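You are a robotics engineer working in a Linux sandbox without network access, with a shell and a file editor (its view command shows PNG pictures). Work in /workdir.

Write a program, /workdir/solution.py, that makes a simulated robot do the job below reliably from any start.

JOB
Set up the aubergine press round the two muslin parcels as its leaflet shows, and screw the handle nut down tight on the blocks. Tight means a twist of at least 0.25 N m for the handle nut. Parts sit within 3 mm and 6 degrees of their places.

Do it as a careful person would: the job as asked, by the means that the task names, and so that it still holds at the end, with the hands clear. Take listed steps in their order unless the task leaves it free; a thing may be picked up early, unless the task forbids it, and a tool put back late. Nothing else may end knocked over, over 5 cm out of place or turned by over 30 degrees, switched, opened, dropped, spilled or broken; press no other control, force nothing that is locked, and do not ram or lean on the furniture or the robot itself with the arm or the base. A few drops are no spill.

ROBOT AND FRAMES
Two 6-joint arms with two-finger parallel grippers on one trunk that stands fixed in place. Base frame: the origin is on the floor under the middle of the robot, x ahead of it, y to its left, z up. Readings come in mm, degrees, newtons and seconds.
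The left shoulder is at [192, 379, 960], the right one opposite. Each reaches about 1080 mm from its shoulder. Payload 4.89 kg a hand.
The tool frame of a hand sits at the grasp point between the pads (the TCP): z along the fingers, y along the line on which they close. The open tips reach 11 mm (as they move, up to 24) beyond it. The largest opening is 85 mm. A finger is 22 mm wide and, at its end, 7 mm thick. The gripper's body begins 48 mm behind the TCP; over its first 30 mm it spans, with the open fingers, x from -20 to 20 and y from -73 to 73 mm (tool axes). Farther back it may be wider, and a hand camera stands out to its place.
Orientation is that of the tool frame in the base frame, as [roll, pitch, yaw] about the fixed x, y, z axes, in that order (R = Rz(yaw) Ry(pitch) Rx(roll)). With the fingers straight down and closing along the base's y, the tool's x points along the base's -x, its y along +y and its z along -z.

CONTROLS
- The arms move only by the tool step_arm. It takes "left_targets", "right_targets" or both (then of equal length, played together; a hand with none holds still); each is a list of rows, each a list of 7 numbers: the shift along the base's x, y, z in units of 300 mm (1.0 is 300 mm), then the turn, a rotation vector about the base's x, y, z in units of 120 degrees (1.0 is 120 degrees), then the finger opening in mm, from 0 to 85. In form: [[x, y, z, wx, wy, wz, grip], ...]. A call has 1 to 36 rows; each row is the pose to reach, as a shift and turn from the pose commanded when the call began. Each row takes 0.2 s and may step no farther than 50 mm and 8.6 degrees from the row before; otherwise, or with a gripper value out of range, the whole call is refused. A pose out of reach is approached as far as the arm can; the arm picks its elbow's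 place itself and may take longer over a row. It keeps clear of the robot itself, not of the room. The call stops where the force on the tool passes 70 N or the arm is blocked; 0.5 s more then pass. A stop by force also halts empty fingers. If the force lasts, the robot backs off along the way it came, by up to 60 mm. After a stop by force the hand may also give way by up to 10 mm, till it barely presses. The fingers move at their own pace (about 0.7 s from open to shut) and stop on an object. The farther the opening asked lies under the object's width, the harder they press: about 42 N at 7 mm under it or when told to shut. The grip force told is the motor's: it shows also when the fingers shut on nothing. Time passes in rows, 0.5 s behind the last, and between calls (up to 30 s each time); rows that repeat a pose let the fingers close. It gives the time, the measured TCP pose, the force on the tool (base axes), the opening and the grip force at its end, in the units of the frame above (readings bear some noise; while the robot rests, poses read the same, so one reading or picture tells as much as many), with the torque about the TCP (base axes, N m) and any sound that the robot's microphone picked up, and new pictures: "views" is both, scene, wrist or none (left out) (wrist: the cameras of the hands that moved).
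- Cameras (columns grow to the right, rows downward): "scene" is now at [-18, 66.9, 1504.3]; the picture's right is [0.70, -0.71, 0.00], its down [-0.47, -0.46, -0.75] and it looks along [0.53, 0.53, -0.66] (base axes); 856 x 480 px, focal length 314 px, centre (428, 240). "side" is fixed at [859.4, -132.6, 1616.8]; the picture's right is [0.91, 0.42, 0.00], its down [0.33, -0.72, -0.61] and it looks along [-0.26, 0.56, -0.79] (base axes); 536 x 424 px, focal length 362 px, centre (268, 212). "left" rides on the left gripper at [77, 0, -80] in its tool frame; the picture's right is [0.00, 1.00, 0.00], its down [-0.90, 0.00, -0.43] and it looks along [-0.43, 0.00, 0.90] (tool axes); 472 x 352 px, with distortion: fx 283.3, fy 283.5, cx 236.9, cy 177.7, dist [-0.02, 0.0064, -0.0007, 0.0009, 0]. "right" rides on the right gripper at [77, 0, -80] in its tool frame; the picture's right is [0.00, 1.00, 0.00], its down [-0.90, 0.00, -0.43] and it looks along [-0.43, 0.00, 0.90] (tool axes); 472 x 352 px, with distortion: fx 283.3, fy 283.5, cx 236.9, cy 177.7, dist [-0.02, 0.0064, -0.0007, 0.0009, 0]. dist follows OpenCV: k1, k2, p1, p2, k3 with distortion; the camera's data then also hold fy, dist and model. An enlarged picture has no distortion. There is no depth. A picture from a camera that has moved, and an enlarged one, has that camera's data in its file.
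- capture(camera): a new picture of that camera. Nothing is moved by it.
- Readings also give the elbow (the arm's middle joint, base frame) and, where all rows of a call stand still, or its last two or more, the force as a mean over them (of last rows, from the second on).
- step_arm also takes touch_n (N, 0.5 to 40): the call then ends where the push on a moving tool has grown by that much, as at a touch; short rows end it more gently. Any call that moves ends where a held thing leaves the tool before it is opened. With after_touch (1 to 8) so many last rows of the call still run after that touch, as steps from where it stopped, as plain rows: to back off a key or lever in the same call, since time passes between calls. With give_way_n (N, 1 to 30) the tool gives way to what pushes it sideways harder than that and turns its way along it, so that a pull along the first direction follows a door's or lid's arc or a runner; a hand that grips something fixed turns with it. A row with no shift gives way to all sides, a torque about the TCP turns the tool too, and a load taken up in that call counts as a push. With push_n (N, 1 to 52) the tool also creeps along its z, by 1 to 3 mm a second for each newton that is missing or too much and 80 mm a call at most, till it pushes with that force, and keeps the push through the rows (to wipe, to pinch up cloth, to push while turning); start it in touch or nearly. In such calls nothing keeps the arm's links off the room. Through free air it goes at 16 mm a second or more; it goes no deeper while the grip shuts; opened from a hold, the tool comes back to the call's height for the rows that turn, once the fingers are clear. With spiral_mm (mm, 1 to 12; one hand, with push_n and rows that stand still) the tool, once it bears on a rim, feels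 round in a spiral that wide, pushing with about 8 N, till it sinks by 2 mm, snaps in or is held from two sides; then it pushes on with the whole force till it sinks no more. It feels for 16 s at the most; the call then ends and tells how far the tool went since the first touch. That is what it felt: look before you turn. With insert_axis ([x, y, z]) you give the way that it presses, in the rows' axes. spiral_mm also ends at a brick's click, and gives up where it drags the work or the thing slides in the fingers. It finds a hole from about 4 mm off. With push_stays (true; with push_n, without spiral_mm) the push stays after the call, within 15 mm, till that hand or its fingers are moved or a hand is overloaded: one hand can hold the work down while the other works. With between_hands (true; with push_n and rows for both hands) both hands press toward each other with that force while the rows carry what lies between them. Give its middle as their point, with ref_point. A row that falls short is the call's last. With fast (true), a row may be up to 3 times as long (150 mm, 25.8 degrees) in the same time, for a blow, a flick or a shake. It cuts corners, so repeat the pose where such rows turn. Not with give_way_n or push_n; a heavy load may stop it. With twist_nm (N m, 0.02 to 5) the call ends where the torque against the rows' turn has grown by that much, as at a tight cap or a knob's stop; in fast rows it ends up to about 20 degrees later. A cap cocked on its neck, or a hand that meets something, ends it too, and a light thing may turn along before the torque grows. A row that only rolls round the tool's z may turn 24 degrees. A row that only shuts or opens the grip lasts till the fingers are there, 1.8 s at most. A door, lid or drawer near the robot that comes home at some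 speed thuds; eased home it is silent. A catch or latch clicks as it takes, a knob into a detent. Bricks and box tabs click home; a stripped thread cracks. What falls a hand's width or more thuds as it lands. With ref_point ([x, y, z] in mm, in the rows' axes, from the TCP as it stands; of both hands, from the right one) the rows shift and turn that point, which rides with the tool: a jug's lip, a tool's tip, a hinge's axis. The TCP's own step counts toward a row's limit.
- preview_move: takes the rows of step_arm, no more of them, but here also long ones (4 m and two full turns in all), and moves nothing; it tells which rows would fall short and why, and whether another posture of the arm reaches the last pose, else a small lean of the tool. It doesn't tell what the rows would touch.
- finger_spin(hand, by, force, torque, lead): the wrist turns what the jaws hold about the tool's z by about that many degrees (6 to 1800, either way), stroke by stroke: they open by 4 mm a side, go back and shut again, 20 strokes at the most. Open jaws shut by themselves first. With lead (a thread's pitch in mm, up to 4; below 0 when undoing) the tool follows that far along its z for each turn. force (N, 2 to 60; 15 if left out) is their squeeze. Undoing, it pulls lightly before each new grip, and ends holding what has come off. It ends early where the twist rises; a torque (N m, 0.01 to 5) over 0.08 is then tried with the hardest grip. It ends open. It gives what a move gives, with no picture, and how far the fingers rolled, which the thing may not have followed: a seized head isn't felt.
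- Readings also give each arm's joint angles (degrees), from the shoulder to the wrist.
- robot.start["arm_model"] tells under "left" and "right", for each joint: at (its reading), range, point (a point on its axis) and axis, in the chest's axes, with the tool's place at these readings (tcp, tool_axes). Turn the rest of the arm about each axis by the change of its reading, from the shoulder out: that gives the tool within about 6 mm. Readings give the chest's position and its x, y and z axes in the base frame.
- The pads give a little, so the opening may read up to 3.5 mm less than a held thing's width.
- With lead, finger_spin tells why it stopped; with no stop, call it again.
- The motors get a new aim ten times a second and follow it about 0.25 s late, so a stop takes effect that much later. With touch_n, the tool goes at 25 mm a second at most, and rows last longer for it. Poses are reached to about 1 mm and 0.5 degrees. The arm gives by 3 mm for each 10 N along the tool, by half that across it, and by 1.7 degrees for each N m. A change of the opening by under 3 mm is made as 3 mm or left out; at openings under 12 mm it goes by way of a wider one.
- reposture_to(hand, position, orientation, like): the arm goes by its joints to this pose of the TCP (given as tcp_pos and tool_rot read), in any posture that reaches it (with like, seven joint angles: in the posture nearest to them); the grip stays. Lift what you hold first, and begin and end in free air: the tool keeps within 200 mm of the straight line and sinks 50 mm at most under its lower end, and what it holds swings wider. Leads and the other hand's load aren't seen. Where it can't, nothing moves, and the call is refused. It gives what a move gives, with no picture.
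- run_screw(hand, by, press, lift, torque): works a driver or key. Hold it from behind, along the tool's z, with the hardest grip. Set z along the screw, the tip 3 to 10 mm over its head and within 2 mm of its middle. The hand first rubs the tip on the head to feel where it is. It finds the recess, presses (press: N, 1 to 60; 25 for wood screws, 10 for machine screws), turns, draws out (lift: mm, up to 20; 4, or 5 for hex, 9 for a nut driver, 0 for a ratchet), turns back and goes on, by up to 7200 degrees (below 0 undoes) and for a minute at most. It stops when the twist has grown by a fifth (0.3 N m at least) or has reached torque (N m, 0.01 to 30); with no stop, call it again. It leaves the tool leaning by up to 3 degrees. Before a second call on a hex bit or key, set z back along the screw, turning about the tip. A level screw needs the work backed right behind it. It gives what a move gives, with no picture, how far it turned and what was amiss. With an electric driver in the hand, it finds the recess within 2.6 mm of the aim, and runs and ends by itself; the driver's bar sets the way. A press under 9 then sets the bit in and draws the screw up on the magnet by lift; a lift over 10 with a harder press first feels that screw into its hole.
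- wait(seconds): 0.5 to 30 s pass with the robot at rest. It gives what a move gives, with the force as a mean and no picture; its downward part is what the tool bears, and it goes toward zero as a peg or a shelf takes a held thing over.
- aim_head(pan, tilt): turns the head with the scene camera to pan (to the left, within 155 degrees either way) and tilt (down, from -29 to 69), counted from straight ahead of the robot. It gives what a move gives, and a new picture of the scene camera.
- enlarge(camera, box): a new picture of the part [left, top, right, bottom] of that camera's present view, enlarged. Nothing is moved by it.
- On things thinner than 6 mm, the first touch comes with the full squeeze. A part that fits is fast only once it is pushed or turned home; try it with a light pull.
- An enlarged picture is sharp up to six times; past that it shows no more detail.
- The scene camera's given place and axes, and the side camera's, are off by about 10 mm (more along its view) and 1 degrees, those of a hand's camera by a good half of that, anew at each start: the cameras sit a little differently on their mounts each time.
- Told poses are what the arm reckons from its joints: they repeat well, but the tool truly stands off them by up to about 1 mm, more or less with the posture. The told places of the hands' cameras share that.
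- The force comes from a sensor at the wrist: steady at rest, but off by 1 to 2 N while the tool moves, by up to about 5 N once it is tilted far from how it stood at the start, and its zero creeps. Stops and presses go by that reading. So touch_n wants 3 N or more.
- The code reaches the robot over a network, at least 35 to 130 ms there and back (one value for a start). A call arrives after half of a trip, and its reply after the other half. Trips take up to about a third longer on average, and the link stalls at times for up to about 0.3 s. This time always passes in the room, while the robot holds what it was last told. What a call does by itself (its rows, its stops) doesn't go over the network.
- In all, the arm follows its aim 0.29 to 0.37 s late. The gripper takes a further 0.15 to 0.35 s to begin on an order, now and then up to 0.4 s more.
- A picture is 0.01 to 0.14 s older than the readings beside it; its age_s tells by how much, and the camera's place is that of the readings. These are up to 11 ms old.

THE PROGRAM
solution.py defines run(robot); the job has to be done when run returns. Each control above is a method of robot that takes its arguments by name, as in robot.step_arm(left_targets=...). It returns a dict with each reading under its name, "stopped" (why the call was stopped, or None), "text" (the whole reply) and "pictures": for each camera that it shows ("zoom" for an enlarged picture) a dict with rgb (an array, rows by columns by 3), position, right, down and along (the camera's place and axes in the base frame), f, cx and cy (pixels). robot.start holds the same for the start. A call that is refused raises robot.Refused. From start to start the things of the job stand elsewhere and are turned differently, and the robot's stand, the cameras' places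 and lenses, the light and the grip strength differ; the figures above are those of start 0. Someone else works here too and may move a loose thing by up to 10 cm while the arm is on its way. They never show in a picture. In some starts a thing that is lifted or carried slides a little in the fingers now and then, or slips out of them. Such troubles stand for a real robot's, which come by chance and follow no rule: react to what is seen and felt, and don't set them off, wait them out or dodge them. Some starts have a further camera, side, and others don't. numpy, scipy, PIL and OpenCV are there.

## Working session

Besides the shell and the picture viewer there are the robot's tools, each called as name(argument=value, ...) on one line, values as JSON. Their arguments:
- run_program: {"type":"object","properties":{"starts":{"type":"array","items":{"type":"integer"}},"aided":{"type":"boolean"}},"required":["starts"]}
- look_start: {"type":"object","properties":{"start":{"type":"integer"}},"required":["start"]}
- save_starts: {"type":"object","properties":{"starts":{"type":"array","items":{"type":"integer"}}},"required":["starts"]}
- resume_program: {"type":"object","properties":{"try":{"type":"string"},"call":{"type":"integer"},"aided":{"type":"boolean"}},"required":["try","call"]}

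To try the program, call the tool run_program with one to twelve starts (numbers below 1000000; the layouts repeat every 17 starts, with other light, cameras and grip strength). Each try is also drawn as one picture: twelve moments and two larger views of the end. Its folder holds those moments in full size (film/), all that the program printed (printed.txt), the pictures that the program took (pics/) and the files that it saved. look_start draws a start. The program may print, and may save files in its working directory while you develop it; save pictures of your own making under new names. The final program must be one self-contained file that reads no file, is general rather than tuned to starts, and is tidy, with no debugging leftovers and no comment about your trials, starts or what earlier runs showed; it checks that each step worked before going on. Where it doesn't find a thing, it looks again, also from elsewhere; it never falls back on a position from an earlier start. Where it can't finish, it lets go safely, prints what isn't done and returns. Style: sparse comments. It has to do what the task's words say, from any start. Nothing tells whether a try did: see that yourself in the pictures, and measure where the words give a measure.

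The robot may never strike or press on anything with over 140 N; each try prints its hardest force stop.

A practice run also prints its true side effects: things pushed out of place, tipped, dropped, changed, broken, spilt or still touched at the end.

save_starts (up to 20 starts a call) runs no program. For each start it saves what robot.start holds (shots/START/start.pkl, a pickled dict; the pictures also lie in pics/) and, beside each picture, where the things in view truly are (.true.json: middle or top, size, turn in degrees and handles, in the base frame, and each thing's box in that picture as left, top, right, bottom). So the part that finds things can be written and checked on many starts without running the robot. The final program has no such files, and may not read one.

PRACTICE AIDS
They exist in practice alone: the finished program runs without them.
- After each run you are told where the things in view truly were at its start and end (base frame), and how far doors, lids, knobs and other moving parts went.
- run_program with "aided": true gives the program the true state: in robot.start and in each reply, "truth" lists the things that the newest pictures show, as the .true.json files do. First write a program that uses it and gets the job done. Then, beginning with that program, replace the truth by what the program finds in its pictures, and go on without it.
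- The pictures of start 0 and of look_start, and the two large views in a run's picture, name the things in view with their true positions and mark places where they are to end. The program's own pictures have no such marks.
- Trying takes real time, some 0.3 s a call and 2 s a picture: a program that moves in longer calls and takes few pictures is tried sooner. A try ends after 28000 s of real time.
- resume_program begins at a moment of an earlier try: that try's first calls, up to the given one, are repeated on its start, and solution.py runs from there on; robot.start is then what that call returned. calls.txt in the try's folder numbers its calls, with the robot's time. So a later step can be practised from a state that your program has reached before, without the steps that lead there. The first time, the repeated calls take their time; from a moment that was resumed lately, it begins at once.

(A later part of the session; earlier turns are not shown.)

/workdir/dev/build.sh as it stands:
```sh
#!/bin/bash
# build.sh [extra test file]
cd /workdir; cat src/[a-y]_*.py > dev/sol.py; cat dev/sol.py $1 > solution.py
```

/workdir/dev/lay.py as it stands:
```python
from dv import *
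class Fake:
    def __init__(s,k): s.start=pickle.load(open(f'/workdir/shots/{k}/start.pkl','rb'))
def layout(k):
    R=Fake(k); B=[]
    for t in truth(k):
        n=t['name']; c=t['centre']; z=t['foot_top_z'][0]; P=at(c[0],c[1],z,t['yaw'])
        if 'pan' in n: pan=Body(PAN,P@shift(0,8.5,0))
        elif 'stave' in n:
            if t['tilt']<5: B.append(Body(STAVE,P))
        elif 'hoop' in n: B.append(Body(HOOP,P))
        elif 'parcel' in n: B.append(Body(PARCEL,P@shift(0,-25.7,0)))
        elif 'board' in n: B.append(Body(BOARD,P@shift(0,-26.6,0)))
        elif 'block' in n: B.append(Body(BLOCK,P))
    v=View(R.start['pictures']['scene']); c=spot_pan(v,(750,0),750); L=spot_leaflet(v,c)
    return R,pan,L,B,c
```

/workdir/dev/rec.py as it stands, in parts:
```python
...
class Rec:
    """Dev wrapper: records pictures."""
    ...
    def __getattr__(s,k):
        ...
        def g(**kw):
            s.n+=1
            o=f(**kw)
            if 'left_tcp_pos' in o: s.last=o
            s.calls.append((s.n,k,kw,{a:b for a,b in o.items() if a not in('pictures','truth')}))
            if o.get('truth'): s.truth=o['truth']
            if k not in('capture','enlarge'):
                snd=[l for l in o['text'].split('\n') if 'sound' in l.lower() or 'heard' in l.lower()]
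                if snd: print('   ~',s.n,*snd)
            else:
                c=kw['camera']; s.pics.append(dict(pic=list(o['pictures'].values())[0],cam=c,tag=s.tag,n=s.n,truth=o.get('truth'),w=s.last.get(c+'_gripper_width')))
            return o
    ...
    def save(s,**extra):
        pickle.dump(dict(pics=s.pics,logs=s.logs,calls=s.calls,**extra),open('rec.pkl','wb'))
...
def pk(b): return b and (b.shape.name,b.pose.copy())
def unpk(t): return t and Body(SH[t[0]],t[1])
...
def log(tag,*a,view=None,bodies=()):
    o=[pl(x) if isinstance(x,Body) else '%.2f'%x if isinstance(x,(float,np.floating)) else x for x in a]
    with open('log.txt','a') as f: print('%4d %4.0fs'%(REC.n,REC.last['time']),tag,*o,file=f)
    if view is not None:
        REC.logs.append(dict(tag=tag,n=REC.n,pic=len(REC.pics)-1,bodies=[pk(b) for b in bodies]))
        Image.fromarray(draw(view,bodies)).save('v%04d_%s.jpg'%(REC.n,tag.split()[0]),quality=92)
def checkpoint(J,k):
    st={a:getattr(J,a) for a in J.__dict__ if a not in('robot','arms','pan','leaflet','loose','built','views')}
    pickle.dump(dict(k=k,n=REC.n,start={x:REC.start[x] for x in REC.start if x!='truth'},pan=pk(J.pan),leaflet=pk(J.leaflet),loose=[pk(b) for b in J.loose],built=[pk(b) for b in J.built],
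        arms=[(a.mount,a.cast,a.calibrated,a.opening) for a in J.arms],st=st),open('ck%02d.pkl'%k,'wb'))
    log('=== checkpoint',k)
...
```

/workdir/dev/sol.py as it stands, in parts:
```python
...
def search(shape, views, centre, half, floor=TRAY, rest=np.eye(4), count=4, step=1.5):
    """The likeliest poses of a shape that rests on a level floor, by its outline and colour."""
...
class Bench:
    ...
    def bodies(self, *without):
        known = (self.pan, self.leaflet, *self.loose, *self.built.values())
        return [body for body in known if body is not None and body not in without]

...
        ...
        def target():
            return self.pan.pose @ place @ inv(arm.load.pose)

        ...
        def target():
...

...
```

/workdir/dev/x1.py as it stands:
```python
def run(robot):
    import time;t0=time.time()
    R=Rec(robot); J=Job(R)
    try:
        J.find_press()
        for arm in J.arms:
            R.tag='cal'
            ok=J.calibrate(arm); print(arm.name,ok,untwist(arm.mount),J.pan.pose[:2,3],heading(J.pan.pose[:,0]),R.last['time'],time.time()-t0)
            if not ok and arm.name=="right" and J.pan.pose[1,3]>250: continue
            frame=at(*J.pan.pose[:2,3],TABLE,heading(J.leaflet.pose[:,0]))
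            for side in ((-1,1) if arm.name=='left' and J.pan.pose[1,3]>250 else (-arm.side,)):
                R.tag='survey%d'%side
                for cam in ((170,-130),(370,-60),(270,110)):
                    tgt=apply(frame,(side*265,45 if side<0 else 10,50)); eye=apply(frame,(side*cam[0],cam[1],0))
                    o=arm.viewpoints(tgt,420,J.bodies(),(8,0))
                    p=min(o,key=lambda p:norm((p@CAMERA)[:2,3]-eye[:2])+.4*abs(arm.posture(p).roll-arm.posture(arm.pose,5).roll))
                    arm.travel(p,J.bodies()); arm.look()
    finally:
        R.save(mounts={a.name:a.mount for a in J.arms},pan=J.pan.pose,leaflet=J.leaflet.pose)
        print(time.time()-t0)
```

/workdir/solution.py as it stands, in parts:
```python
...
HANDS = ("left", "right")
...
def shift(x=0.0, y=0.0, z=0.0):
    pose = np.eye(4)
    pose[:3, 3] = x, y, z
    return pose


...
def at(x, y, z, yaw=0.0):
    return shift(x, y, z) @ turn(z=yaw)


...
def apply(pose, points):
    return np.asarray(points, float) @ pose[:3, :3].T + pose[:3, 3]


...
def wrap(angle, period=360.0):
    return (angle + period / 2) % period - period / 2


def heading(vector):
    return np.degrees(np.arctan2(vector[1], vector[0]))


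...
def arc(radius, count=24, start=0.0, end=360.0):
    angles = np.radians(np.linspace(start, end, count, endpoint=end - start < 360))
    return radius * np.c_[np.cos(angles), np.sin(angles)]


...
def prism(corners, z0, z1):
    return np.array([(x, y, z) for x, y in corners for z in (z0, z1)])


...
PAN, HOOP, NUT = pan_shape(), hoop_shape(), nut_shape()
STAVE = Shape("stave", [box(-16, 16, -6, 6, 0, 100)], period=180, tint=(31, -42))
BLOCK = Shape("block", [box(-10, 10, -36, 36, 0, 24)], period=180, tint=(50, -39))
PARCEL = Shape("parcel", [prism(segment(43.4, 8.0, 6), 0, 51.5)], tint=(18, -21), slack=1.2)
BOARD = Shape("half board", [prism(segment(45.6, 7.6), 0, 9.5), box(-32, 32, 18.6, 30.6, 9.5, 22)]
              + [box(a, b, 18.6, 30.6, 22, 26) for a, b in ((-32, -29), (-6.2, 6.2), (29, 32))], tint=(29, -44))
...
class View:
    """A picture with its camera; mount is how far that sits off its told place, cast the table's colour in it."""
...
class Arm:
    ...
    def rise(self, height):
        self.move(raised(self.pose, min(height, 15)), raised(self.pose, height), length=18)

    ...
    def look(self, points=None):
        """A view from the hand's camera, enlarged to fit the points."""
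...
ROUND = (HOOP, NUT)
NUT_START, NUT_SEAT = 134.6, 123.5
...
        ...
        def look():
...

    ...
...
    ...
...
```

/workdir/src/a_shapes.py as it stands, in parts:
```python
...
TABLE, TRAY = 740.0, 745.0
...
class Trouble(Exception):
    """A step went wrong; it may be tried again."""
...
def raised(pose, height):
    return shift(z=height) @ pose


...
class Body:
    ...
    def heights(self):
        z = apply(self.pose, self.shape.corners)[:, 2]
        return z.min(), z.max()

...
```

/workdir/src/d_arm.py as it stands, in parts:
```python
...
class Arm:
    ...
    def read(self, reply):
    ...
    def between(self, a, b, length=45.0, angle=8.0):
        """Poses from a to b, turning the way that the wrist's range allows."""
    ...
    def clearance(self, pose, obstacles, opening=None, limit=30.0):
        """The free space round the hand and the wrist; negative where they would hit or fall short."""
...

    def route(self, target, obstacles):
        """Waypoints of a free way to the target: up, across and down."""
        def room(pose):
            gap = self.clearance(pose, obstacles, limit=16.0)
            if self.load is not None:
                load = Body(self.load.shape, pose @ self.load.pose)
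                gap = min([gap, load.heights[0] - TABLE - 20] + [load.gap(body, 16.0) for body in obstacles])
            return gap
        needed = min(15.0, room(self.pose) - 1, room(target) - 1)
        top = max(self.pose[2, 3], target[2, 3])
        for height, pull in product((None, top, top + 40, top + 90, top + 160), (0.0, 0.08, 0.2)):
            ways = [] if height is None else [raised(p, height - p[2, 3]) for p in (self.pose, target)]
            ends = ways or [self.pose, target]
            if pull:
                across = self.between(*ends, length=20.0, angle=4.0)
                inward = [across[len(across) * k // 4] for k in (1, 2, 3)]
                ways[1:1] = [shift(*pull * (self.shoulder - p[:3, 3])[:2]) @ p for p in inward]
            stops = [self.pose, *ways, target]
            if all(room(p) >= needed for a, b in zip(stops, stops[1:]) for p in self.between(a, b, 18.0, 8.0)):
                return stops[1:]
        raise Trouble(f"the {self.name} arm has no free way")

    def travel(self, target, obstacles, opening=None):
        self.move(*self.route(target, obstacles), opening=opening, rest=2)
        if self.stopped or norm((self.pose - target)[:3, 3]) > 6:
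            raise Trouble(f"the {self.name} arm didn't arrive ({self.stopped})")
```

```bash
    def employ(self, arm):
        for other in self.arms:
            if other is not arm:
                self.park(other)

    def head_views(self):
        yield View(self.robot.start["pictures"]["scene"])
        for arm in self.arms:
            self.park(arm)
        for pan in (0, 40, -40):
            yield View(self.robot.aim_head(pan=pan, tilt=40)["pictures"]["scene"])
        if "side" in self.robot.start["pictures"]:
            yield View(self.robot.capture(camera="side")["pictures"]["side"])

    def find_press(self, first=0):
        for view in islice(self.head_views(), first, None):
            centre = spot_pan(view, (750, 0), 750)
            if centre is not None:
                self.pan, self.leaflet = Body(PAN, at(*centre, TABLE)), spot_leaflet(view, centre)
                if self.leaflet is not None:
                    break
        if self.pan is None:
            raise Trouble("the pan isn't in sight")
        centre = self.pan.pose[:2, 3]
        self.leaflet = self.leaflet or Body(LEAFLET, at(*centre, TABLE, heading(centre) - 90) @ shift(y=190))
        self.frame = at(*centre, TABLE, heading(self.leaflet.pose[:, 0]))

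    def calibrate(self, arm):
        """Finds the hand camera's mount and the pan from six views of it."""
        poses = []
        for distance, *aim in ((250, 0, 0), (330, 10, 22), (330, 10, -22), (250, 0, 0), (380, -14, 0), (300, 14, 0)):
            options = arm.viewpoints(self.pan.pose[:3, 3] + 25 * UP, distance, self.bodies(), aim)
            options = [p for p in options if (p @ CAMERA)[2, 2] < -0.72]
            if options:
                poses.append(max(options, key=lambda p: -0.01 * lean(p) + min(
                    [2.0] + [norm(p[:3, :3] - q[:3, :3]) for q in poses])))
        if len(poses) < 5:
            return
        self.employ(arm)
        sightings = []
        for pose in 3 * sorted(poses, key=lambda p: arm.posture(p).roll):
            arm.travel(pose, self.bodies(), opening=85)
            view = arm.look(apply(self.pan.pose, prism(arc(115), 0, 30)))
            pan = sight_pan(view, self.pan.pose[:2, 3])
            if pan is None:
                centre = spot_pan(arm.look(), self.pan.pose[:2, 3], 250)
                self.pan.pose = self.pan.pose if centre is None else at(*centre, TABLE)
                continue
            self.pan.pose = at(*pan.pose[:2, 3], TABLE)
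            sightings = [*sightings, (view, pan)][-len(poses):]
            result = solve_mount(sightings) if len(sightings) == len(poses) else None
            if result is not None:
                (arm.mount, self.pan.pose), arm.cast, arm.calibrated = result, table_colour(sightings), True
                log("cal", arm.name, untwist(arm.mount), self.pan)
                return

    def views_of(self, spot):
        """Three views of a spot on the table, from different sides."""
        target, views = np.r_[spot[:2], TABLE + 50], []
        arm = min(self.ready, key=lambda a: norm(a.shoulder - target))
        self.employ(arm)
        options = arm.viewpoints(target, 400, self.bodies(), (8, 0)) or arm.viewpoints(target, 520, self.bodies(), (8, 0))
        outward = np.sign(apply(inv(self.frame), target)[0]) or 1
        for x, y in ((-95, -160), (105, -90), (5, 80))[:len(options)]:
            eye, now = target + self.frame[:3, :3] @ (outward * x, y, 0), arm.posture(arm.pose, 5)
            costs = [norm((p @ CAMERA)[:2, 3] - eye[:2]) + 0.4 * abs(arm.posture(p).roll - (now.roll if now else 0))
                     for p in options]
            arm.travel(options.pop(np.argmin(costs)), self.bodies(), opening=85)
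            views.append(arm.look())
        self.views = (self.views + views)[-9:]
        return views

    def gather(self, views, spot, shapes, fallen):
        """Adds the missing parts of these shapes that the views show round a spot."""
        found = []
        for shape in filter(self.missing, shapes):
            for rest in KIT[shape].rests[:None if fallen else 1]:
                for body in search(shape, views, spot, 280, rest=rest, count=KIT[shape].count + 3):
                    fit(body, views, on_level(body, height=3), windows=(3, 2, 1.5))
                    found.append((likeness(body, rest, views) / KIT[shape].sure, body))
        for merit, body in sorted(found, key=lambda candidate: -candidate[0]):
            if merit > 1 and self.missing(body.shape) and sum(norm(body.middle - p) < 8 for p in self.refuted) < 2:
                if all(body.gap(other) > -2.5 for other in self.bodies(self.leaflet)):
                    settle(body, views, self.bodies())
                    self.loose.append(body)
                    log("found", body, merit, view=views[0] if fallen else None, bodies=[body])

    def survey(self):
        for x, shapes in ((-265, (STAVE, HOOP)), (265, (PARCEL, BOARD, BLOCK, NUT))):
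            spot = apply(self.frame, (x, 30, 0))
            views = self.views_of(spot)
            self.gather(views, spot, shapes if views else (), False)
            if views and any(map(self.missing, shapes)):
                self.gather(views, spot, shapes, True)

    def look_round(self, spot):
        """Looks afresh at everything round a spot."""
        views = self.views_of(spot)
        if not views:
            return
        if norm((self.pan.middle - spot)[:2]) < 180:
            self.find_pan(views)
        for body in list(self.loose):
            showing = [v for v in views if v.frames(apply(body.pose, body.shape.corners)).all()]
            if len(showing) > 1 and support(body, showing, self.bodies(body)) < 0.4:
                self.loose.remove(body)
                log("gone", body)
        self.gather(views, spot, KIT, True)

    def seek(self, shape):
        """Searches the table until no part of that shape is missing."""
        for x, y in ((-265, 30), (265, 30), (0, -40), (-330, 220), (330, 220), (-480, -40), (480, -40)):
            if self.missing(shape):
                self.look_round(apply(self.frame, (x, y, 0)))

    def find_pan(self, views):
        def merit(pan):
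            built = [Body(b.shape, pan.pose @ inv(self.pan.pose) @ b.pose) for b in self.built.values()]
            fit(pan, views, on_level(pan), built, (3, 2, 1.5, 1))
            spout = np.mean([is_red(v, apply(pan.pose, box(-6, 6, -99, -92, 22, 23))) for v in views])
            return support(pan, views, built) + 0.1 * spout
        guesses = [self.pan, *search(PAN, views, self.pan.middle, 150, TABLE, count=2)]
        pans = [Body(PAN, guess.pose @ turn(z=yaw)) for guess in guesses for yaw in range(0, 360, 45)]
        best, pan = max(((merit(pan), pan) for pan in pans), key=lambda option: option[0])
        log("find_pan", pan, best, view=views[0], bodies=[pan])
        if best > 0.45:
            self.move_press(pan.pose)

    def move_press(self, pose):
        for body in self.built.values():
            body.pose = pose @ inv(self.pan.pose) @ body.pose
        self.pan.pose = pose

    def check_press(self, view, others=()):
        pan, others = Body(PAN, self.pan.pose), [*self.built.values(), *others]
        fit(pan, [view], on_level(pan, 2, 1), others, (2, 1.5, 1, 0.8))
        log("pan", untwist(inv(self.pan.pose) @ pan.pose)[[0, 1, 5]], support(pan, [view], others), view=view, bodies=[pan] + others)
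        if support(pan, [view], others) < 0.42:
            raise Lost(self.pan)
        self.move_press(pan.pose)

    def free_spots(self, shape):
        """Places on the bare table, near the pan, where a part can stand."""
        reach = norm((shape.corners - shape.middle)[:, :2], axis=1).max() + 12
        patch, spots = np.vstack([prism(arc(r, 10), TABLE, TABLE) for r in (reach / 2, reach)]), []
        grid = ground(self.pan.middle, 240, 20, TABLE + 10).reshape(-1, 3)
        room = np.min([body.distance(grid) for body in self.bodies()], axis=0)
        for spot in sorted(grid[room > reach + 15, :2], key=lambda p: norm(p - self.pan.middle[:2]) + 0.3 * norm(p)):
            table, other = bare_table(patch + np.r_[spot, 0], self.views, self.bodies())
            if (table > 0).all() and other.sum() < 0.08 * table.sum() and all(norm(spot - s) > 45 for s in spots):
                spots.append(spot)
        return spots[:10]


# ---------------------------------------------------------------- the job

STEPS = leaflet_steps()
TWIST_AIM, TWIST_ENOUGH = 0.44, 0.3


class Job(Bench):
    def __init__(self, robot):
        super().__init__(robot)
        self.surveyed = self.tight = False
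        self.doubts, self.shunned, self.plan = [], Counter(), None

    def goals(self, k):
        """The poses of step k's part; a block's run through the two boards' seats as these lie."""
        shape, places = STEPS[k]
        if shape is BLOCK:
            seats = [apply(inv(self.pan.pose) @ board.pose, [(x, 24.6, 0) for x in (-SEAT_OFFSET, SEAT_OFFSET)])
                     for board in self.built.values() if board.shape is BOARD]
            a, b = (pair[abs(pair[:, 0] - places[0][0, 3]).argmin()] for pair in seats)
            places = [at((a[0] + b[0]) / 2, 0, places[0][2, 3], heading(a - b) + yaw) for yaw in (-90, 90)]
        return [raised(self.pan.pose @ place, KIT[shape].entry.drop) for place in places]

    def choose(self, k):
        """The plan for step k that leaves the easiest parts for the like steps after it, and whether it is direct."""
        shape, goals = STEPS[k].shape, self.goals(k)
        if all(body.shape is not shape for body in self.loose):
            self.seek(shape)
        bodies = [body for body in self.loose if body.shape is shape]
        later = [j for j, step in enumerate(STEPS) if step.shape is shape and j != k and j not in self.built]
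        taking = [strains(self.ready, shape, twins(body)).min(0) for body in bodies]
        setting = [strains(self.ready, shape, self.goals(j)).min(0) for j in later]
        costs = np.array([[min((a + b).min(), 10) for b in setting] for a in taking]).reshape(len(bodies), len(later))
        options = []
        for i, body in enumerate(bodies):
            rest = np.delete(costs, i, 0)
            plan = best_plan(self.ready, body, goals, self.bodies(body), self.shunned)
            options.append((rest[linear_sum_assignment(rest)].sum() + (plan.cost if plan else 14), body, plan))
        for _, body, plan in sorted(options, key=lambda option: option[0]):
            if plan is not None:
                return plan, True
            plan = relay_plan(self.ready, body, self.free_spots(shape), goals, self.bodies(body), self.shunned)
            if plan is not None:
                return plan, False
        self.doubts += [body.middle for body in bodies[:1]] + [self.pan.middle]
        raise Trouble(f"no {shape.name} can be brought to its place")

    def take(self, plan):
        arm, body, grasp = plan.arm, plan.body, plan.grasp
        body.pose, others = plan.start, self.bodies(body, self.leaflet)

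        def look():
            view, before = arm.look(apply(body.pose, body.shape.corners)), body.middle
            fit(body, [view], on_level(body), others)
            log("look", body, body.middle - before, support(body, [view], others), view=view, bodies=[body])
            return support(body, [view], others), norm(body.middle - before)

        def give_up():
            arm.rise(60)
            self.loose.remove(body)
            self.refuted.append(body.middle)
            raise Lost(body)

        self.employ(arm)
        hover = 22 + body.heights[1] - apply(body.pose @ grasp.pose, gripper(round(grasp.width)).corners)[:, 2].min()
        arm.travel(raised(body.pose @ grasp.pose, hover), self.bodies(), plan.opening)
        first, _ = look()
        if first < 0.45:
            give_up()
        target = body.pose @ grasp.pose
        arm.lower(raised(target, -1.0 if body.shape is BOARD else 0), hover - 10)
        log("down", untwist(inv(target) @ arm.pose), arm.force, arm.stopped)
        second, moved = look()
        if second < 0.6 * first or moved > 3 or arm.pose[2, 3] > target[2, 3] + 2.5:
            give_up()
        arm.grip(grasp.width - 8)
        log("grip", arm.width, arm.squeeze, arm.force)
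        if not arm.gripping or abs(arm.width + 0.5 - grasp.width) > 3:
            arm.grip(plan.opening)
            give_up()
        self.loose.remove(body)
        arm.load = Body(body.shape, inv(arm.pose) @ body.pose)
        arm.rise(50)
        self.check_hold(arm, arm.look(apply(arm.held.pose, body.shape.corners)))

    def check_hold(self, arm, view, others=()):
        """Measures how the part lies in the fingers now."""
        if not arm.gripping:
            raise Trouble(f"the {arm.load.shape.name} slipped out")
        tips, tries = arm.pose @ shift(z=15), []
        for slide, sink, swing in product((0, -6, 6), (0, 6), (0, -8, 8)):
            body = Body(arm.load.shape, tips @ shift(slide, 0, sink) @ turn(y=swing) @ inv(tips) @ arm.held.pose)
            fit(body, [view], in_fingers(body, arm.pose), others, (3, 2, 1.2, 0.8) if tries else (2, 1.5, 1, 0.8))
            tries.append((support(body, [view], others) - (0.08 if tries else 0), body))
            if tries[0][0] > 0.85:
                break
        merit, body = max(tries, key=lambda option: option[0])
        log("hold", untwist(inv(arm.held.pose) @ body.pose), tries[0][0], merit, arm.width, view=view, bodies=[body])
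        arm.load.pose = inv(arm.pose) @ body.pose

    def let_go(self, arm):
        body = arm.held
        arm.grip(arm.width + 7)
        arm.load = None
        arm.rise(60)
        return body

    def set_down(self, arm, goal):
        """Stands the held part on the table or a tray."""
        arm.travel(raised(goal @ inv(arm.load.pose), 35), self.bodies())
        self.check_hold(arm, arm.look(apply(arm.held.pose, arm.load.shape.corners)))
        arm.lower(raised(goal @ inv(arm.load.pose), -3), 25, slow=8, touch=5)
        log("set_down", untwist(inv(goal) @ arm.held.pose), arm.force, arm.stopped)
        if not arm.gripping or arm.held.pose[2, 3] > goal[2, 3] + 3:
            arm.rise(30)
            raise Trouble("the part didn't come down on the table")
        body = self.let_go(arm)
        body.pose = shift(*(body.pose - goal)[:2, 3]) @ goal
        self.loose.append(body)

    def look_at_press(self, arm):
        view = arm.look(np.vstack([apply(self.pan.pose, prism(arc(95), 0, 30)), apply(arm.held.pose, arm.load.shape.corners)]))
        self.check_hold(arm, view, self.built.values())
        self.check_press(view, [arm.held])

    def put(self, arm, k, goal):
        """Seats the held part as step k asks and lets go of it."""
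        shape, entry, place = STEPS[k].shape, KIT[STEPS[k].shape].entry, inv(self.pan.pose) @ goal
        outward = self.pan.pose[:3, :2] @ apply(place, shape.middle)[:2]
        outward *= entry.outward / max(norm(outward), 1)

        def target():
            return self.pan.pose @ place @ inv(arm.load.pose)

        arm.travel(shift(*outward) @ raised(target(), entry.hover), self.bodies())
        for attempt in range(4):
            self.look_at_press(arm)
            if arm.clearance(target(), self.bodies(), arm.width + 3) < -1.5:
                raise Trouble(f"the {shape.name} lies badly in the fingers")
            arm.lower(raised(target(), -1.5), entry.straight, slow=17 if shape in (STAVE, NUT) else 7)
            log("set", untwist(inv(target()) @ arm.pose), arm.force, arm.torque, arm.stopped)
            if attempt and arm.gripping and (arm.pose - target())[2, 3] > 2.4:
                arm.feel_in()
                log("spiral", untwist(inv(target()) @ arm.pose), arm.force, arm.stopped)
            self.look_at_press(arm)
            offset, angle = misfit(arm.held, [self.pan.pose @ place])
            log("seat", offset, angle)
            if norm(offset[:2]) < 1.8 + 0.2 * attempt and offset[2] < 2.4 and angle < 4:
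                body = self.let_go(arm)
                self.built[k] = body
                body.pose = raised(body.pose, -entry.drop)
                return
            arm.rise(entry.straight - min(offset[2], entry.straight - 6))
        raise Trouble(f"the {shape.name} doesn't go into its place")

    def inspect(self, arm, k):
        """Checks the part just set, and the others of its kind; what sits wrong counts as loose again."""
        view = arm.look(apply(self.pan.pose, prism(arc(90), 0, 110)))
        self.check_press(view)
        for j, body in list(self.built.items()):
            if body.shape is not STEPS[k].shape:
                continue
            seen, others = Body(body.shape, body.pose), self.bodies(body, self.leaflet)
            fit(seen, [view], on_level(seen, height=1, tilt=1), others)
            sure = support(seen, [view], others)
            offset, angle = misfit(seen, [self.pan.pose @ place for place in STEPS[j].places])
            wrong = norm(offset[:2]) > 2.6 or offset[2] > 3 or angle > 5
            log("placed" if j == k else "  other", j, offset, angle, sure, *["WRONG"][:int(wrong)], view=view if j == k else None, bodies=[seen])
            if j == k and sure < 0.4:
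                raise Lost(self.built.pop(j))
            if j == k or sure > 0.7:
                body.pose = seen.pose
                if wrong:
                    self.loose.append(self.built.pop(j))
        if k not in self.built:
            raise Trouble(f"the {STEPS[k].shape.name} sits wrong")

    def grip_nut(self, arm, nut):
        """Takes the hub between the bar's arms, with the wrist wound back."""
        grasp = KIT[NUT].grasps[0]

        def target():
            return at(*self.pan.pose[:2, 3], nut.pose[2, 3], heading(nut.pose[:, 0])) @ grasp.pose

        for _ in range(2):
            posture = arm.posture(raised(target(), 28), 8.0)
            if posture is None or posture.roll > 15:
                nut.pose = nut.pose @ turn(z=180)
        above, now = raised(target(), 28), arm.posture(arm.pose, 5.0)
        if now and posture and norm((arm.pose - above)[:3, 3]) < 8 and lean(arm.pose) < 2:
            arm.roll(arm.posture(above, 8.0).roll - now.roll)
        else:
            arm.travel(above, self.bodies(), grasp.width + 13)
        view, others = arm.look(apply(self.pan.pose, prism(arc(90), 0, 150))), self.bodies(nut, self.leaflet)
        self.check_press(view)
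        tries = [Body(NUT, nut.pose @ turn(z=yaw)) for yaw in range(-90, 90, 10)]
        for seen in tries:
            fit(seen, [view], on_level(seen, 1, 5, 1), others, (3, 1.5, 1))
        seen = max(tries, key=lambda body: support(body, [view], others))
        log("nut", untwist(inv(nut.pose) @ seen.pose), seen.pose[2, 3] - TABLE, support(seen, [view], others), view=view, bodies=[seen])
        if support(seen, [view], others) < 0.4:
            raise Trouble("the nut isn't seen on the spindle")
        nut.pose = seen.pose
        arm.lower(target(), 24, slow=0)
        if arm.pose[2, 3] > target()[2, 3] + 3:
            raise Trouble("the fingers don't get down to the nut's hub")
        arm.grip(grasp.width - 9)
        if not arm.gripping or abs(arm.width - grasp.width) > 3:
            raise Trouble("the fingers have no hold on the nut")

    def pull_tight(self, arm, zero):
        """Turns on in small steps, reading the twist at rest; gives the greatest."""
        twists = [0.0]
        for count in range(28):
            posture = arm.posture(arm.pose, 5.0)
            if max(twists) >= TWIST_AIM or posture is None or posture.roll > 160 or count > 10 > 70 * max(twists):
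                break
            arm.play([arm.pose @ turn(z=angle) for angle in (1.5, 3, 3, 3)], twist_nm=0.5)
            twists.append(arm.torque[2] - zero)
        log("tight", np.array(twists), arm.width, arm.stopped)
        return max(twists)

    def screw_down(self):
        nut = self.built[len(STEPS) - 1]
        poses = [at(*nut.pose[:3, 3], yaw) @ KIT[NUT].grasps[0].pose for yaw in (0, 120, 240)]
        arm = min(self.ready, key=lambda a: min(strain(a, pose, 28) for pose in poses))
        self.employ(arm)
        twists = []
        for _ in range(30):
            self.grip_nut(arm, nut)
            zero, hold = arm.torque[2], inv(arm.pose) @ nut.pose
            if not arm.roll(min(180, 130 - arm.posture(arm.pose, 5.0).roll), 15, push_n=4, twist_nm=0.15):
                twists.append(self.pull_tight(arm, zero))
            nut.pose = arm.pose @ hold
            log("turn", nut.pose[2, 3] - TABLE, arm.force, arm.torque, zero, arm.stopped)
            arm.grip(arm.width + 13)
            arm.rise(28)
            if twists and twists[-1] >= TWIST_AIM or sum(twist >= TWIST_ENOUGH for twist in twists) > 1:
                if nut.pose[2, 3] - TABLE > NUT_SEAT + 4:
                    raise Trouble("the nut binds above the blocks")
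                self.tight = True
                return
        raise Trouble("the nut doesn't come tight")

    def free_hand(self, arm):
        """After a trouble: stands what the hand still holds where it is safe, and lifts the hand."""
        arm.read(self.robot.wait(seconds=0.5))
        if arm.load is None:
            arm.grip(max(arm.opening, arm.width + 10))
        elif not arm.gripping:
            self.doubts.append(arm.held.middle)
            arm.load = None
        if arm.pose[2, 3] < TABLE + 230:
            arm.rise(40)
        if arm.load is not None:
            shape, start = arm.load.shape, self.plan.start
            goals = [start] if Body(shape, start).heights[0] < TRAY + 1 else []
            goals += [at(*spot, TABLE, yaw) @ shift(*-shape.middle[:2]) for spot in self.free_spots(shape)
                      for yaw in range(0, 360, 45)]
            goals = [goal for goal in goals if strain(arm, goal @ inv(arm.load.pose), 60) < 5
                     and arm.clearance(goal @ inv(arm.load.pose), self.bodies(), arm.width + 7) > 0
                     and all(Body(shape, goal).gap(body) > 1 for body in self.bodies())]
            if not goals:
                raise Trouble(f"there is no place for the {shape.name}")
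            self.shunned[arm, "set down"] += 1
            self.set_down(arm, goals[5 * (self.shunned[arm, "set down"] - 1) % len(goals)])

    def advance(self):
        """Does the next thing that is still to do."""
        todo = [k for k in range(len(STEPS)) if k not in self.built]
        if self.frame is None or not self.ready:
            self.find_press(first=int(self.frame is not None))
            for arm in self.arms:
                self.calibrate(arm)
            if not self.ready:
                raise Trouble("no hand camera gets a good look at the pan")
        elif not self.surveyed:
            self.survey()
            self.surveyed = True
            for shape in KIT:
                self.seek(shape)
        elif self.doubts:
            self.look_round(self.doubts.pop())
        elif todo:
            self.plan, direct = self.choose(todo[0])
            arm = self.plan.arm
            log("plan", todo[0], self.plan.body, arm.name, lean(self.plan.grasp.pose), self.plan.grasp.width, self.plan.opening, self.plan.cost, "direct" if direct else "RELAY %s" % self.plan.goal[:2, 3])
            self.shunned[arm, id(self.plan.grasp)] += 1
            self.take(self.plan)
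            if direct:
                self.put(arm, todo[0], self.plan.goal)
                self.inspect(arm, todo[0])
                self.shunned.clear()
            else:
                self.set_down(arm, self.plan.goal)
        else:
            self.screw_down()

    def work(self):
        """Works until the press is tight or one step has failed too often."""
        failures, trouble = Counter(), None
        for _ in range(120):
            if self.tight or failures[len(self.built)] > 8:
                break
            try:
                for arm in self.arms if trouble else ():
                    self.free_hand(arm)
                trouble = None
                checkpoint(self)
                self.advance()
            except (Trouble, self.robot.Refused) as error:
                trouble = error
                failures[len(self.built)] += 1
                log("TROUBLE", str(error)[:200])
                if isinstance(error, Lost):
                    self.doubts.append(error.body.middle)
        return trouble

    def finish(self):
        """Lets go of anything still held, on whatever lies under it, and draws the arms back."""
        for arm in self.arms:
            for action in (self.free_hand, self.put_down_here, self.park):
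                try:
                    action(arm)
                except (Trouble, self.robot.Refused) as error:
                    print("While clearing the hands:", error)

    def put_down_here(self, arm):
        if arm.load is not None:
            arm.lower(raised(arm.pose, TABLE - 2 - arm.held.heights[0]), 400, touch=5)
            self.let_go(arm)


def run(robot):
    job = Job(robot)
    trouble = job.work()
    job.finish()
    if job.tight:
        print("The press is set up and its nut is tight.")
    else:
        todo = Counter(step.shape.name for k, step in enumerate(STEPS) if k not in job.built)
        print("Not done:", *(f"{count} x {name} to set," for name, count in todo.items()), "the nut to tighten.")
        print("The last trouble:", trouble)
E
sed -i 's/from itertools import product/from itertools import islice, product/' src/a_shapes.py
cat > dev/sim.py <<'E'
# kinematic dry run of the planning on the layouts
import sys;sys.path.insert(0,'/workdir/dev')
import sol
from lay import *
sol.log=lambda *a,**k:None
NUTPOS={}
def dry(k,dpan=(0,0)):
    R,pan,L,B,c=layout(k); J=Job(R); t=time.time()
    J.pan,J.leaflet=pan,L; J.frame=at(*pan.pose[:2,3],TABLE,heading(L.pose[:,0])); J.loose=B
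    pan.pose=shift(*dpan)@pan.pose
    for x in truth(k):
        if 'stave' in x['name'] and x['tilt']>5: B.append(Body(STAVE,at(*x['centre'][:2],TABLE,x['yaw'])@KIT[STAVE].rests[1]))
    B.append(Body(NUT,J.frame@at(365,-105,5,30)))
    def spots(shape):
        reach=norm((shape.corners-shape.middle)[:,:2],axis=1).max()+12; S=[]
        grid=ground(J.pan.middle,240,20,TABLE+10).reshape(-1,3); room=np.min([b.distance(grid) for b in J.bodies()],axis=0)
        for s in sorted(grid[room>reach+15,:2],key=lambda p:norm(p-J.pan.middle[:2])+.3*norm(p)):
            l=apply(inv(J.frame),np.r_[s,0])
            if l[1]>-160+reach and (abs(l[0])<115-reach or l[1]>165+reach) and all(norm(s-q)>45 for q in S): S.append(s)
        return S[:10]
    J.free_spots=spots; J.seek=lambda s:None
    for a in J.arms:
        n=sum(any((p@CAMERA)[2,2]<-.72 for p in a.viewpoints(pan.pose[:3,3]+25*UP,d,[pan,L],aim)) for d,*aim in ((250, 0, 0), (330, 10, 22), (330, 10, -22), (250, 0, 0), (380, -14, 0), (300, 14, 0)))
        a.calibrated=n>=5
    o=['+'.join(a.name[0] for a in J.ready)]
    for j,(sh,_) in enumerate(STEPS):
      for tr in range(3):
        try: p,direct=J.choose(j)
        except Trouble as e:
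            o.append('[%s]'%sh.name); J.built[j]=Body(sh,J.goals(j)[0]); c=[b for b in J.loose if b.shape is sh]; c and J.loose.remove(c[0]); break
        J.loose.remove(p.body); a=p.arm; a.pose=raised(p.start@p.grasp.pose,50); a.load=Body(sh,inv(p.grasp.pose)); a.opening=p.grasp.width-8
        e=KIT[sh].entry; out=apply(p.goal,sh.middle)-pan.middle; out[2]=0; out*=e.outward/max(norm(out),1)
        try: a.route(shift(*out)@raised(p.goal@p.grasp.pose,e.hover) if direct else raised(p.goal@p.grasp.pose,35),J.bodies()); w=''
        except Trouble: w='!NOWAY'
        a.load=None
        o.append('%s%s%s%.0f%s/%.0f%s'%('' if direct else '>',sh.name[:2],a.name[0].upper(),lean(p.grasp.pose),'' if p.grasp.width==KIT[sh].grasps[0].width else 'w',p.cost,w))
        if direct: J.built[j]=Body(sh,raised(p.goal,-e.drop)); break
        J.loose.append(Body(sh,p.goal))
    print(k,*o,'%.0fs'%(time.time()-t),flush=True)
if __name__=='__main__':
    for k in map(int,sys.argv[1:]): dry(k)
E
dev/build.sh; cd dev; export OMP_NUM_THREADS=1 OPENBLAS_NUM_THREADS=1; (python3 sim.py 0 1 2 3 4 5 6 7 > /tmp/s1 2>&1 &  python3 sim.py 8 9 10 11 12 13 14 15 16 > /tmp/s2 2>&1; wait); cat /tmp/s1 /tmp/s2
```

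```text
0 l paL12/3 paL12/3 stL0/0 stL0/0 stL0/0 stL0/0 stL0/0 stL0/0 stL0/0 stL0/0 hoL0/1 haL0/0 haL0/3!NOWAY blL0/1 blL0/1 haL8/3 5s
1 l+r paR12/2 paR12/2 stR0/0 stR20/2 stR20/3 stL10/1 stL0/0 stL0/0 stL0/0 stL30w/10!NOWAY hoR0/1 haR0/0 haR0/2 blR0/1 blR0/1 haR0/0 7s
2 l+r paR12/2 paR12/2 stL10/1 stR0/1 stL30/5 stL10/1 stL0/0 stL0/0 stL0/0 stL0/0 hoR0/1 haR0/0 haR0/0 blR0/1 blR0/1 haR0/0 5s
3 l+r paR12/2 paR12/2 stL30/5 stR0/1 stL38/6 stL20/2 stL10/1 stL30w/8 stL10/3 stL10/1 hoR0/1 haR0/0 haR0/0 blR0/1 blR0/1 haR0/0 6s
4 l+r paR12/6 paR12/2 stL10/1 stR20/2 stL20/3 stL10/1 stL0/0 stL0/0 stL0/0 stL0/0 hoL0/1 haR14/6 haR7/4 blL0w/2 blL20/3 haR8/5 5s
5 l+r paR12/3 paR12/2 stL10/1!NOWAY stL30/6 stL20/2 stL0/2 stL0/3 stL0/2 stL30w/8 stL0/0 hoL0/1 haR7/4 haR0/1 blL0/2 blL10/3 haR8/3 8s
6 l+r paR12/2 paR12/3 stL20/2 stR10/2!NOWAY stL38/5 stL10/1 stL0/0 stL0/0 stL0/0 stL10/1 hoL0/1 haR7/3 haR0/0 blR10/2 blR0/2 haR0/2 6s
7 l+r paR12/2 paR12/2 stR0/0 stR20/2 stR38/7 stL20/3 stL30w/9 stL60w/12 stL30w/8 stL10/1 hoL0/2 haR0/2 haR0/2 blR0w/2 blR0/1 haR0/1 5s
8 l+r paR12/2 paR12/2 stL0/0 stL0/0 stL0/0 stL10/1 stL20/5!NOWAY stR30/4 stL30/5 >stL15w/7 stR0/0 hoR0/1 haR0/2 haR0/0 blR0/1 blR0/1 haR0/0 7s
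9 l+r paR12/2 paR12/2 stL0/0 stL0/0 stL0/2!NOWAY stL0/0 stL10/1!NOWAY stR0/1 stL30/6 stL0/0 hoR0/1 >haR14/5 haR14/7 haR0/0 blR0/1 blR0/1 haR0/0 6s
10 l+r paR12/2 paR12/2 stL10/1 stL0/1 stL10/1 stL10/2 stL30/5!NOWAY stR0/0 stR10/1 stL20/3 hoR0/1 haR0/2 haR0/0 blR0/1 blR0/1 haR0/0 5s
11 l+r paR12/2 paR12/2 stL0/0 stL0/0 stL0/0 stL10/1 stL0/1 stL20/5 stL30/3 stL0/0 hoL0/1 haR0/2 haR0/0 blR0/1 blR0/1 haR0/0 6s
12 l+r paR12/2 paR12/2 stL30/4!NOWAY stR0/0 stL20/3 stL0/0 stL0/0 stL10/1 stL0/0 stL0/1 hoL0/1 haR0/0 >haR0/2 haR0/3!NOWAY blR0/1 blR0/1 haR0/0 6s
13 l+r paR12/2 paR12/2 stL10/2 stL0/1 stL10/1 stL20/3 stL30/5 stR0/0 stR30/3 stL38/7 hoR0/1 haR0/2 haR0/0 blR0/1 blR0/1 haR0/0 5s
14 l+r paR12/2 paR12/2 stL15w/6 stL10/1 stL0/0 stL0/0 stL0/0 stL0/1 stL20/2 stL38/6 hoL0/1 haR0/0 haR0/1 blR0/1 blR0/1 haR0/0 6s
15 l+r paR12/2 paR12/2 stL10/1 stL10/2 stL30/3 stR20/3 stL38/8 >stL15w/6 stL20/2 stL30w/8 stL20/3 hoL0/2 haR0/2 haR7/5 blR10/3 blR0/3 haR8/3 6s
16 l+r paR12/2 paR12/2 stL10/1!NOWAY stR0/0 stR10/1 stL0/0 stL0/0 stL0/0 stL0/0 stL30w/8 hoL0/1 haR0/0 haR0/2 blR0/1 blR0/1 haR0/0 6s
```

```bash
cd /workdir && python3 - <<'E'
f='src/d_arm.py'; s=open(f).read()
a=s.index("    def route(self, target, obstacles):"); b=s.index("    def travel(self")
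s=s[:a]+'''    def route(self, target, obstacles):
        """Waypoints of a free way to the target: straight, or up, across and down, or else by a random search."""
        def room(pose):
            gap = self.clearance(pose, obstacles, limit=16.0)
            if self.load is not None:
                load = Body(self.load.shape, pose @ self.load.pose)
                gap = min([gap, load.heights[0] - TABLE - 20] + [load.gap(body, 16.0) for body in obstacles])
            return gap

        def free(*stops):
            return all(room(p) >= needed for a, b in zip(stops, stops[1:]) for p in self.between(a, b, 15.0, 6.0))

        needed = min(15.0, room(self.pose) - 1, room(target) - 1)
        top = max(self.pose[2, 3], target[2, 3])
        for height in (None, top, top + 35, top + 70, top + 110, top + 160):
            way = [] if height is None else [raised(p, height - p[2, 3]) for p in (self.pose, target)]
            if free(self.pose, *way, target):
                return [*way, target]
        trees, random = ([[self.pose]], [[target]]), np.random.default_rng(0)
        for k in range(600):
            own, other = trees[k % 2], trees[1 - k % 2]
            way = own[random.integers(len(own))]
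            turning = self.between(way[-1], other[0][0])
            pose = (turning[random.integers(len(turning))] if random.random() < 0.5 else way[-1]).copy()
            pose[:3, 3] = way[-1][:3, 3] + random.uniform((-90, -80, 0), (60, 80, 70)) * random.choice((0.4, 1))
            if free(way[-1], pose):
                own.append([*way, pose])
                rest = min(other, key=lambda w: norm((w[-1] - pose)[:3, 3]))
                if free(pose, rest[-1]):
                    way = (own[-1] + rest[::-1])[::1 - 2 * (k % 2)]
                    for i in range(len(way) - 2, 0, -1):
                        if free(way[i - 1], way[i + 1]):
                            del way[i]
                    return way[1:]
        raise Trouble(f"the {self.name} arm has no free way")

'''+s[b:]
open(f,'w').write(s)
f='dev/sim.py'; s=open(f).read()
s=s.replace("try: a.route(","t0=time.time()\n        try: W=a.route(").replace("J.bodies()); w=''","J.bodies()); w='' if time.time()-t0<.7 else '(%d,%.0fs,z%.0f)'%(len(W),time.time()-t0,max(x[2,3] for x in W))")
open(f,'w').write(s)
E
dev/build.sh; cd dev; export OMP_NUM_THREADS=1 OPENBLAS_NUM_THREADS=1; (python3 sim.py 0 1 5 6 8 > /tmp/s1 2>&1 &  python3 sim.py 9 10 12 16 > /tmp/s2 2>&1; wait); cat /tmp/s1 /tmp/s2
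```

```text
0 l paL12/3 paL12/3 stL0/0 stL0/0 stL0/0 stL0/0 stL0/0 stL0/0 stL0/0 stL0/0 hoL0/1 haL0/0 haL0/3 blL0/1 blL0/1 haL8/3 5s
1 l+r paR12/2 paR12/2 stR0/0 stR20/2 stR20/3 stL10/1 stL0/0 stL0/0 stL0/0 stL30w/10 hoR0/1 haR0/0 haR0/2 blR0/1 blR0/1 haR0/0 8s
5 l+r paR12/3 paR12/2 stL10/1 stL30/6 stL20/2 stL0/2 stL0/3 stL0/2 stL30w/8 stL0/0 hoL0/1 haR7/4 haR0/1 blL0/2 blL10/3 haR8/3 9s
6 l+r paR12/2 paR12/3 stL20/2 stR10/2 stL38/5 stL10/1 stL0/0 stL0/0 stL0/0 stL10/1 hoL0/1 haR7/3 haR0/0 blR10/2 blR0/2 haR0/2 6s
8 l+r paR12/2 paR12/2 stL0/0 stL0/0 stL0/0 stL10/1 stL20/5 stR30/4 stL30/5 >stL15w/7 stR0/0 hoR0/1 haR0/2 haR0/0 blR0/1 blR0/1 haR0/0 7s
9 l+r paR12/2 paR12/2 stL0/0 stL0/0 stL0/2 stL0/0 stL10/1 stR0/1 stL30/6 stL0/0 hoR0/1 >haR14/5 haR14/7 haR0/0 blR0/1 blR0/1 haR0/0 7s
10 l+r paR12/2 paR12/2 stL10/1 stL0/1 stL10/1 stL10/2 stL30/5 stR0/0 stR10/1 stL20/3 hoR0/1 haR0/2 haR0/0 blR0/1 blR0/1 haR0/0 6s
12 l+r paR12/2 paR12/2 stL30/4 stR0/0 stL20/3 stL0/0 stL0/0 stL10/1 stL0/0 stL0/1 hoL0/1 haR0/0 >haR0/2 haR0/3 blR0/1 blR0/1 haR0/0 7s
16 l+r paR12/2 paR12/2 stL10/1 stR0/0 stR10/1 stL0/0 stL0/0 stL0/0 stL0/0 stL30w/8 hoL0/1 haR0/0 haR0/2 blR0/1 blR0/1 haR0/0 6s
```

```bash
cd /workdir && python3 - <<'E'
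f='dev/rec.py'; s=open(f).read()
s=s[:s.index("def checkpoint(J,k):")]
s=s.replace("""            if o.get('truth'): s.truth=o['truth']
""","""            if o.get('truth'): s.truth=o['truth']
            if o.get('stopped') and 'as much as was asked' not in o['stopped']: log('  STOP',o['stopped'][:150])
""")
s=s.replace("if snd: print('   ~',s.n,*snd)","if snd: log('  SOUND',*snd)")
s=s.replace("else x for x in a]","else x[:24] if isinstance(x,str) and x.startswith('stopped in row') and tag!='  STOP' else x for x in a]")
s+='''def checkpoint(J):
    pickle.dump(dict(n=REC.n,start={x:REC.start[x] for x in REC.start if x!='truth'},pan=pk(J.pan),leaflet=pk(J.leaflet),loose=[pk(b) for b in J.loose],built={k:pk(b) for k,b in J.built.items()},
        arms=[(a.mount,a.cast,a.calibrated,a.opening) for a in J.arms],st={a:getattr(J,a) for a in('frame','surveyed','refuted','doubts')},
        views=[(p['pic'],p['cam'],p['w']) for p in REC.pics if p.get('wide')][-9:]),open('ck%04d.pkl'%REC.n,'wb'))
    log('=== ck',len(J.built))
def restore(robot,path):
    global REC
    D=pickle.load(open(path,'rb'))
    REC=Rec(robot); REC.start=D['start']; REC.n=D['n']; J=Job(REC); REC.last=D['start']
    J.pan,J.leaflet=unpk(D['pan']),unpk(D['leaflet']); J.loose=[unpk(b) for b in D['loose']]; J.built={k:unpk(b) for k,b in D['built'].items()}
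    J.__dict__.update(D['st'])
    r=REC.wait(seconds=0.5)
    for a,t in zip(J.arms,D['arms']): a.mount,a.cast,a.calibrated,a.opening=t; a.read(r)
    A={a.name:a for a in J.arms}
    J.views=[View(p,A[c].mount,w,A[c].cast) for p,c,w in D['views']]
    REC.pics=[dict(pic=p,cam=c,w=w,wide=True,n=0,tag='',truth=None) for p,c,w in D['views']]
    return J
def judge(T):
    p=[t for t in T if 'pan' in t['name']]
    if not p: return 'no pan'
    P=at(*p[0]['centre'][:2],TABLE,p[0]['yaw'])@shift(0,8.5,0); o={}
    N={'muslin parcel':(PARCEL,(0,25.7,25.75)),'basket stave':(STAVE,(0,0,50)),'steel hoop':(HOOP,(0,0,9.5)),'half board':(BOARD,(0,26.6,13)),'pressing block':(BLOCK,(0,0,12)),'handle nut':(NUT,(0,0,18.25))}
    for t in T:
        if t['name'] in N:
            sh,c=N[t['name']]; G=[P@g for s in STEPS if s.shape is sh for g in s.places]
            if sh is NUT: G=[P@shift(z=NUT_SEAT)]
            if sh is PARCEL: G=[g@shift(0,-.3,0) for g in G]
            d=min(norm(apply(g,c)-t['centre']) for g in G)
            a=0 if sh in ROUND else min(abs(wrap(heading(g[:,0])-t['yaw'])) for g in G if norm(apply(g,c)-t['centre'])<d+.1)
            o.setdefault(sh.name[:6],[]).append('%.1f/%.0f'%(d,max(a,t['tilt'])))
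    return '; '.join(k+' '+' '.join(v) for k,v in o.items())
def drive(J):
    import traceback
    try:
        t=J.work()
        try:
            a=min(J.ready,key=lambda a:norm((a.pose-J.pan.pose)[:3,3])); a.rise(60); REC.truth=None; v=a.look(apply(J.pan.pose,prism(arc(100),0,150))); log('end',view=v,bodies=[J.pan,*J.built.values()])
            if REC.truth: print(judge(REC.truth)); log('JUDGE',judge(REC.truth))
        except Exception as e: print('judge',repr(e))
        J.finish()
        print('tight' if J.tight else 'NOT DONE %s'%t,len(J.built),'t=%.0f'%REC.last['time'],[l.split('TROUBLE')[1].strip()[:44] for l in open('log.txt') if 'TROUBLE' in l])
    except Exception: print(traceback.format_exc()[-900:])
    finally: REC.save(arms={a.name:(a.mount,a.cast) for a in J.arms})
def run(robot):
    global REC
    if RESUME: return drive(restore(robot,RESUME))
    REC=Rec(robot); drive(Job(REC))
RESUME=None
'''
s=s.replace("tag=s.tag,n=s.n,","tag=s.tag,n=s.n,wide=k=='capture' and c in HANDS,")
open(f,'w').write(s)
E
dev/build.sh dev/rec.py; python3 -c "import solution" && python3 -m pyflakes solution.py 2>/dev/null | head
```

```text
(no output)
```

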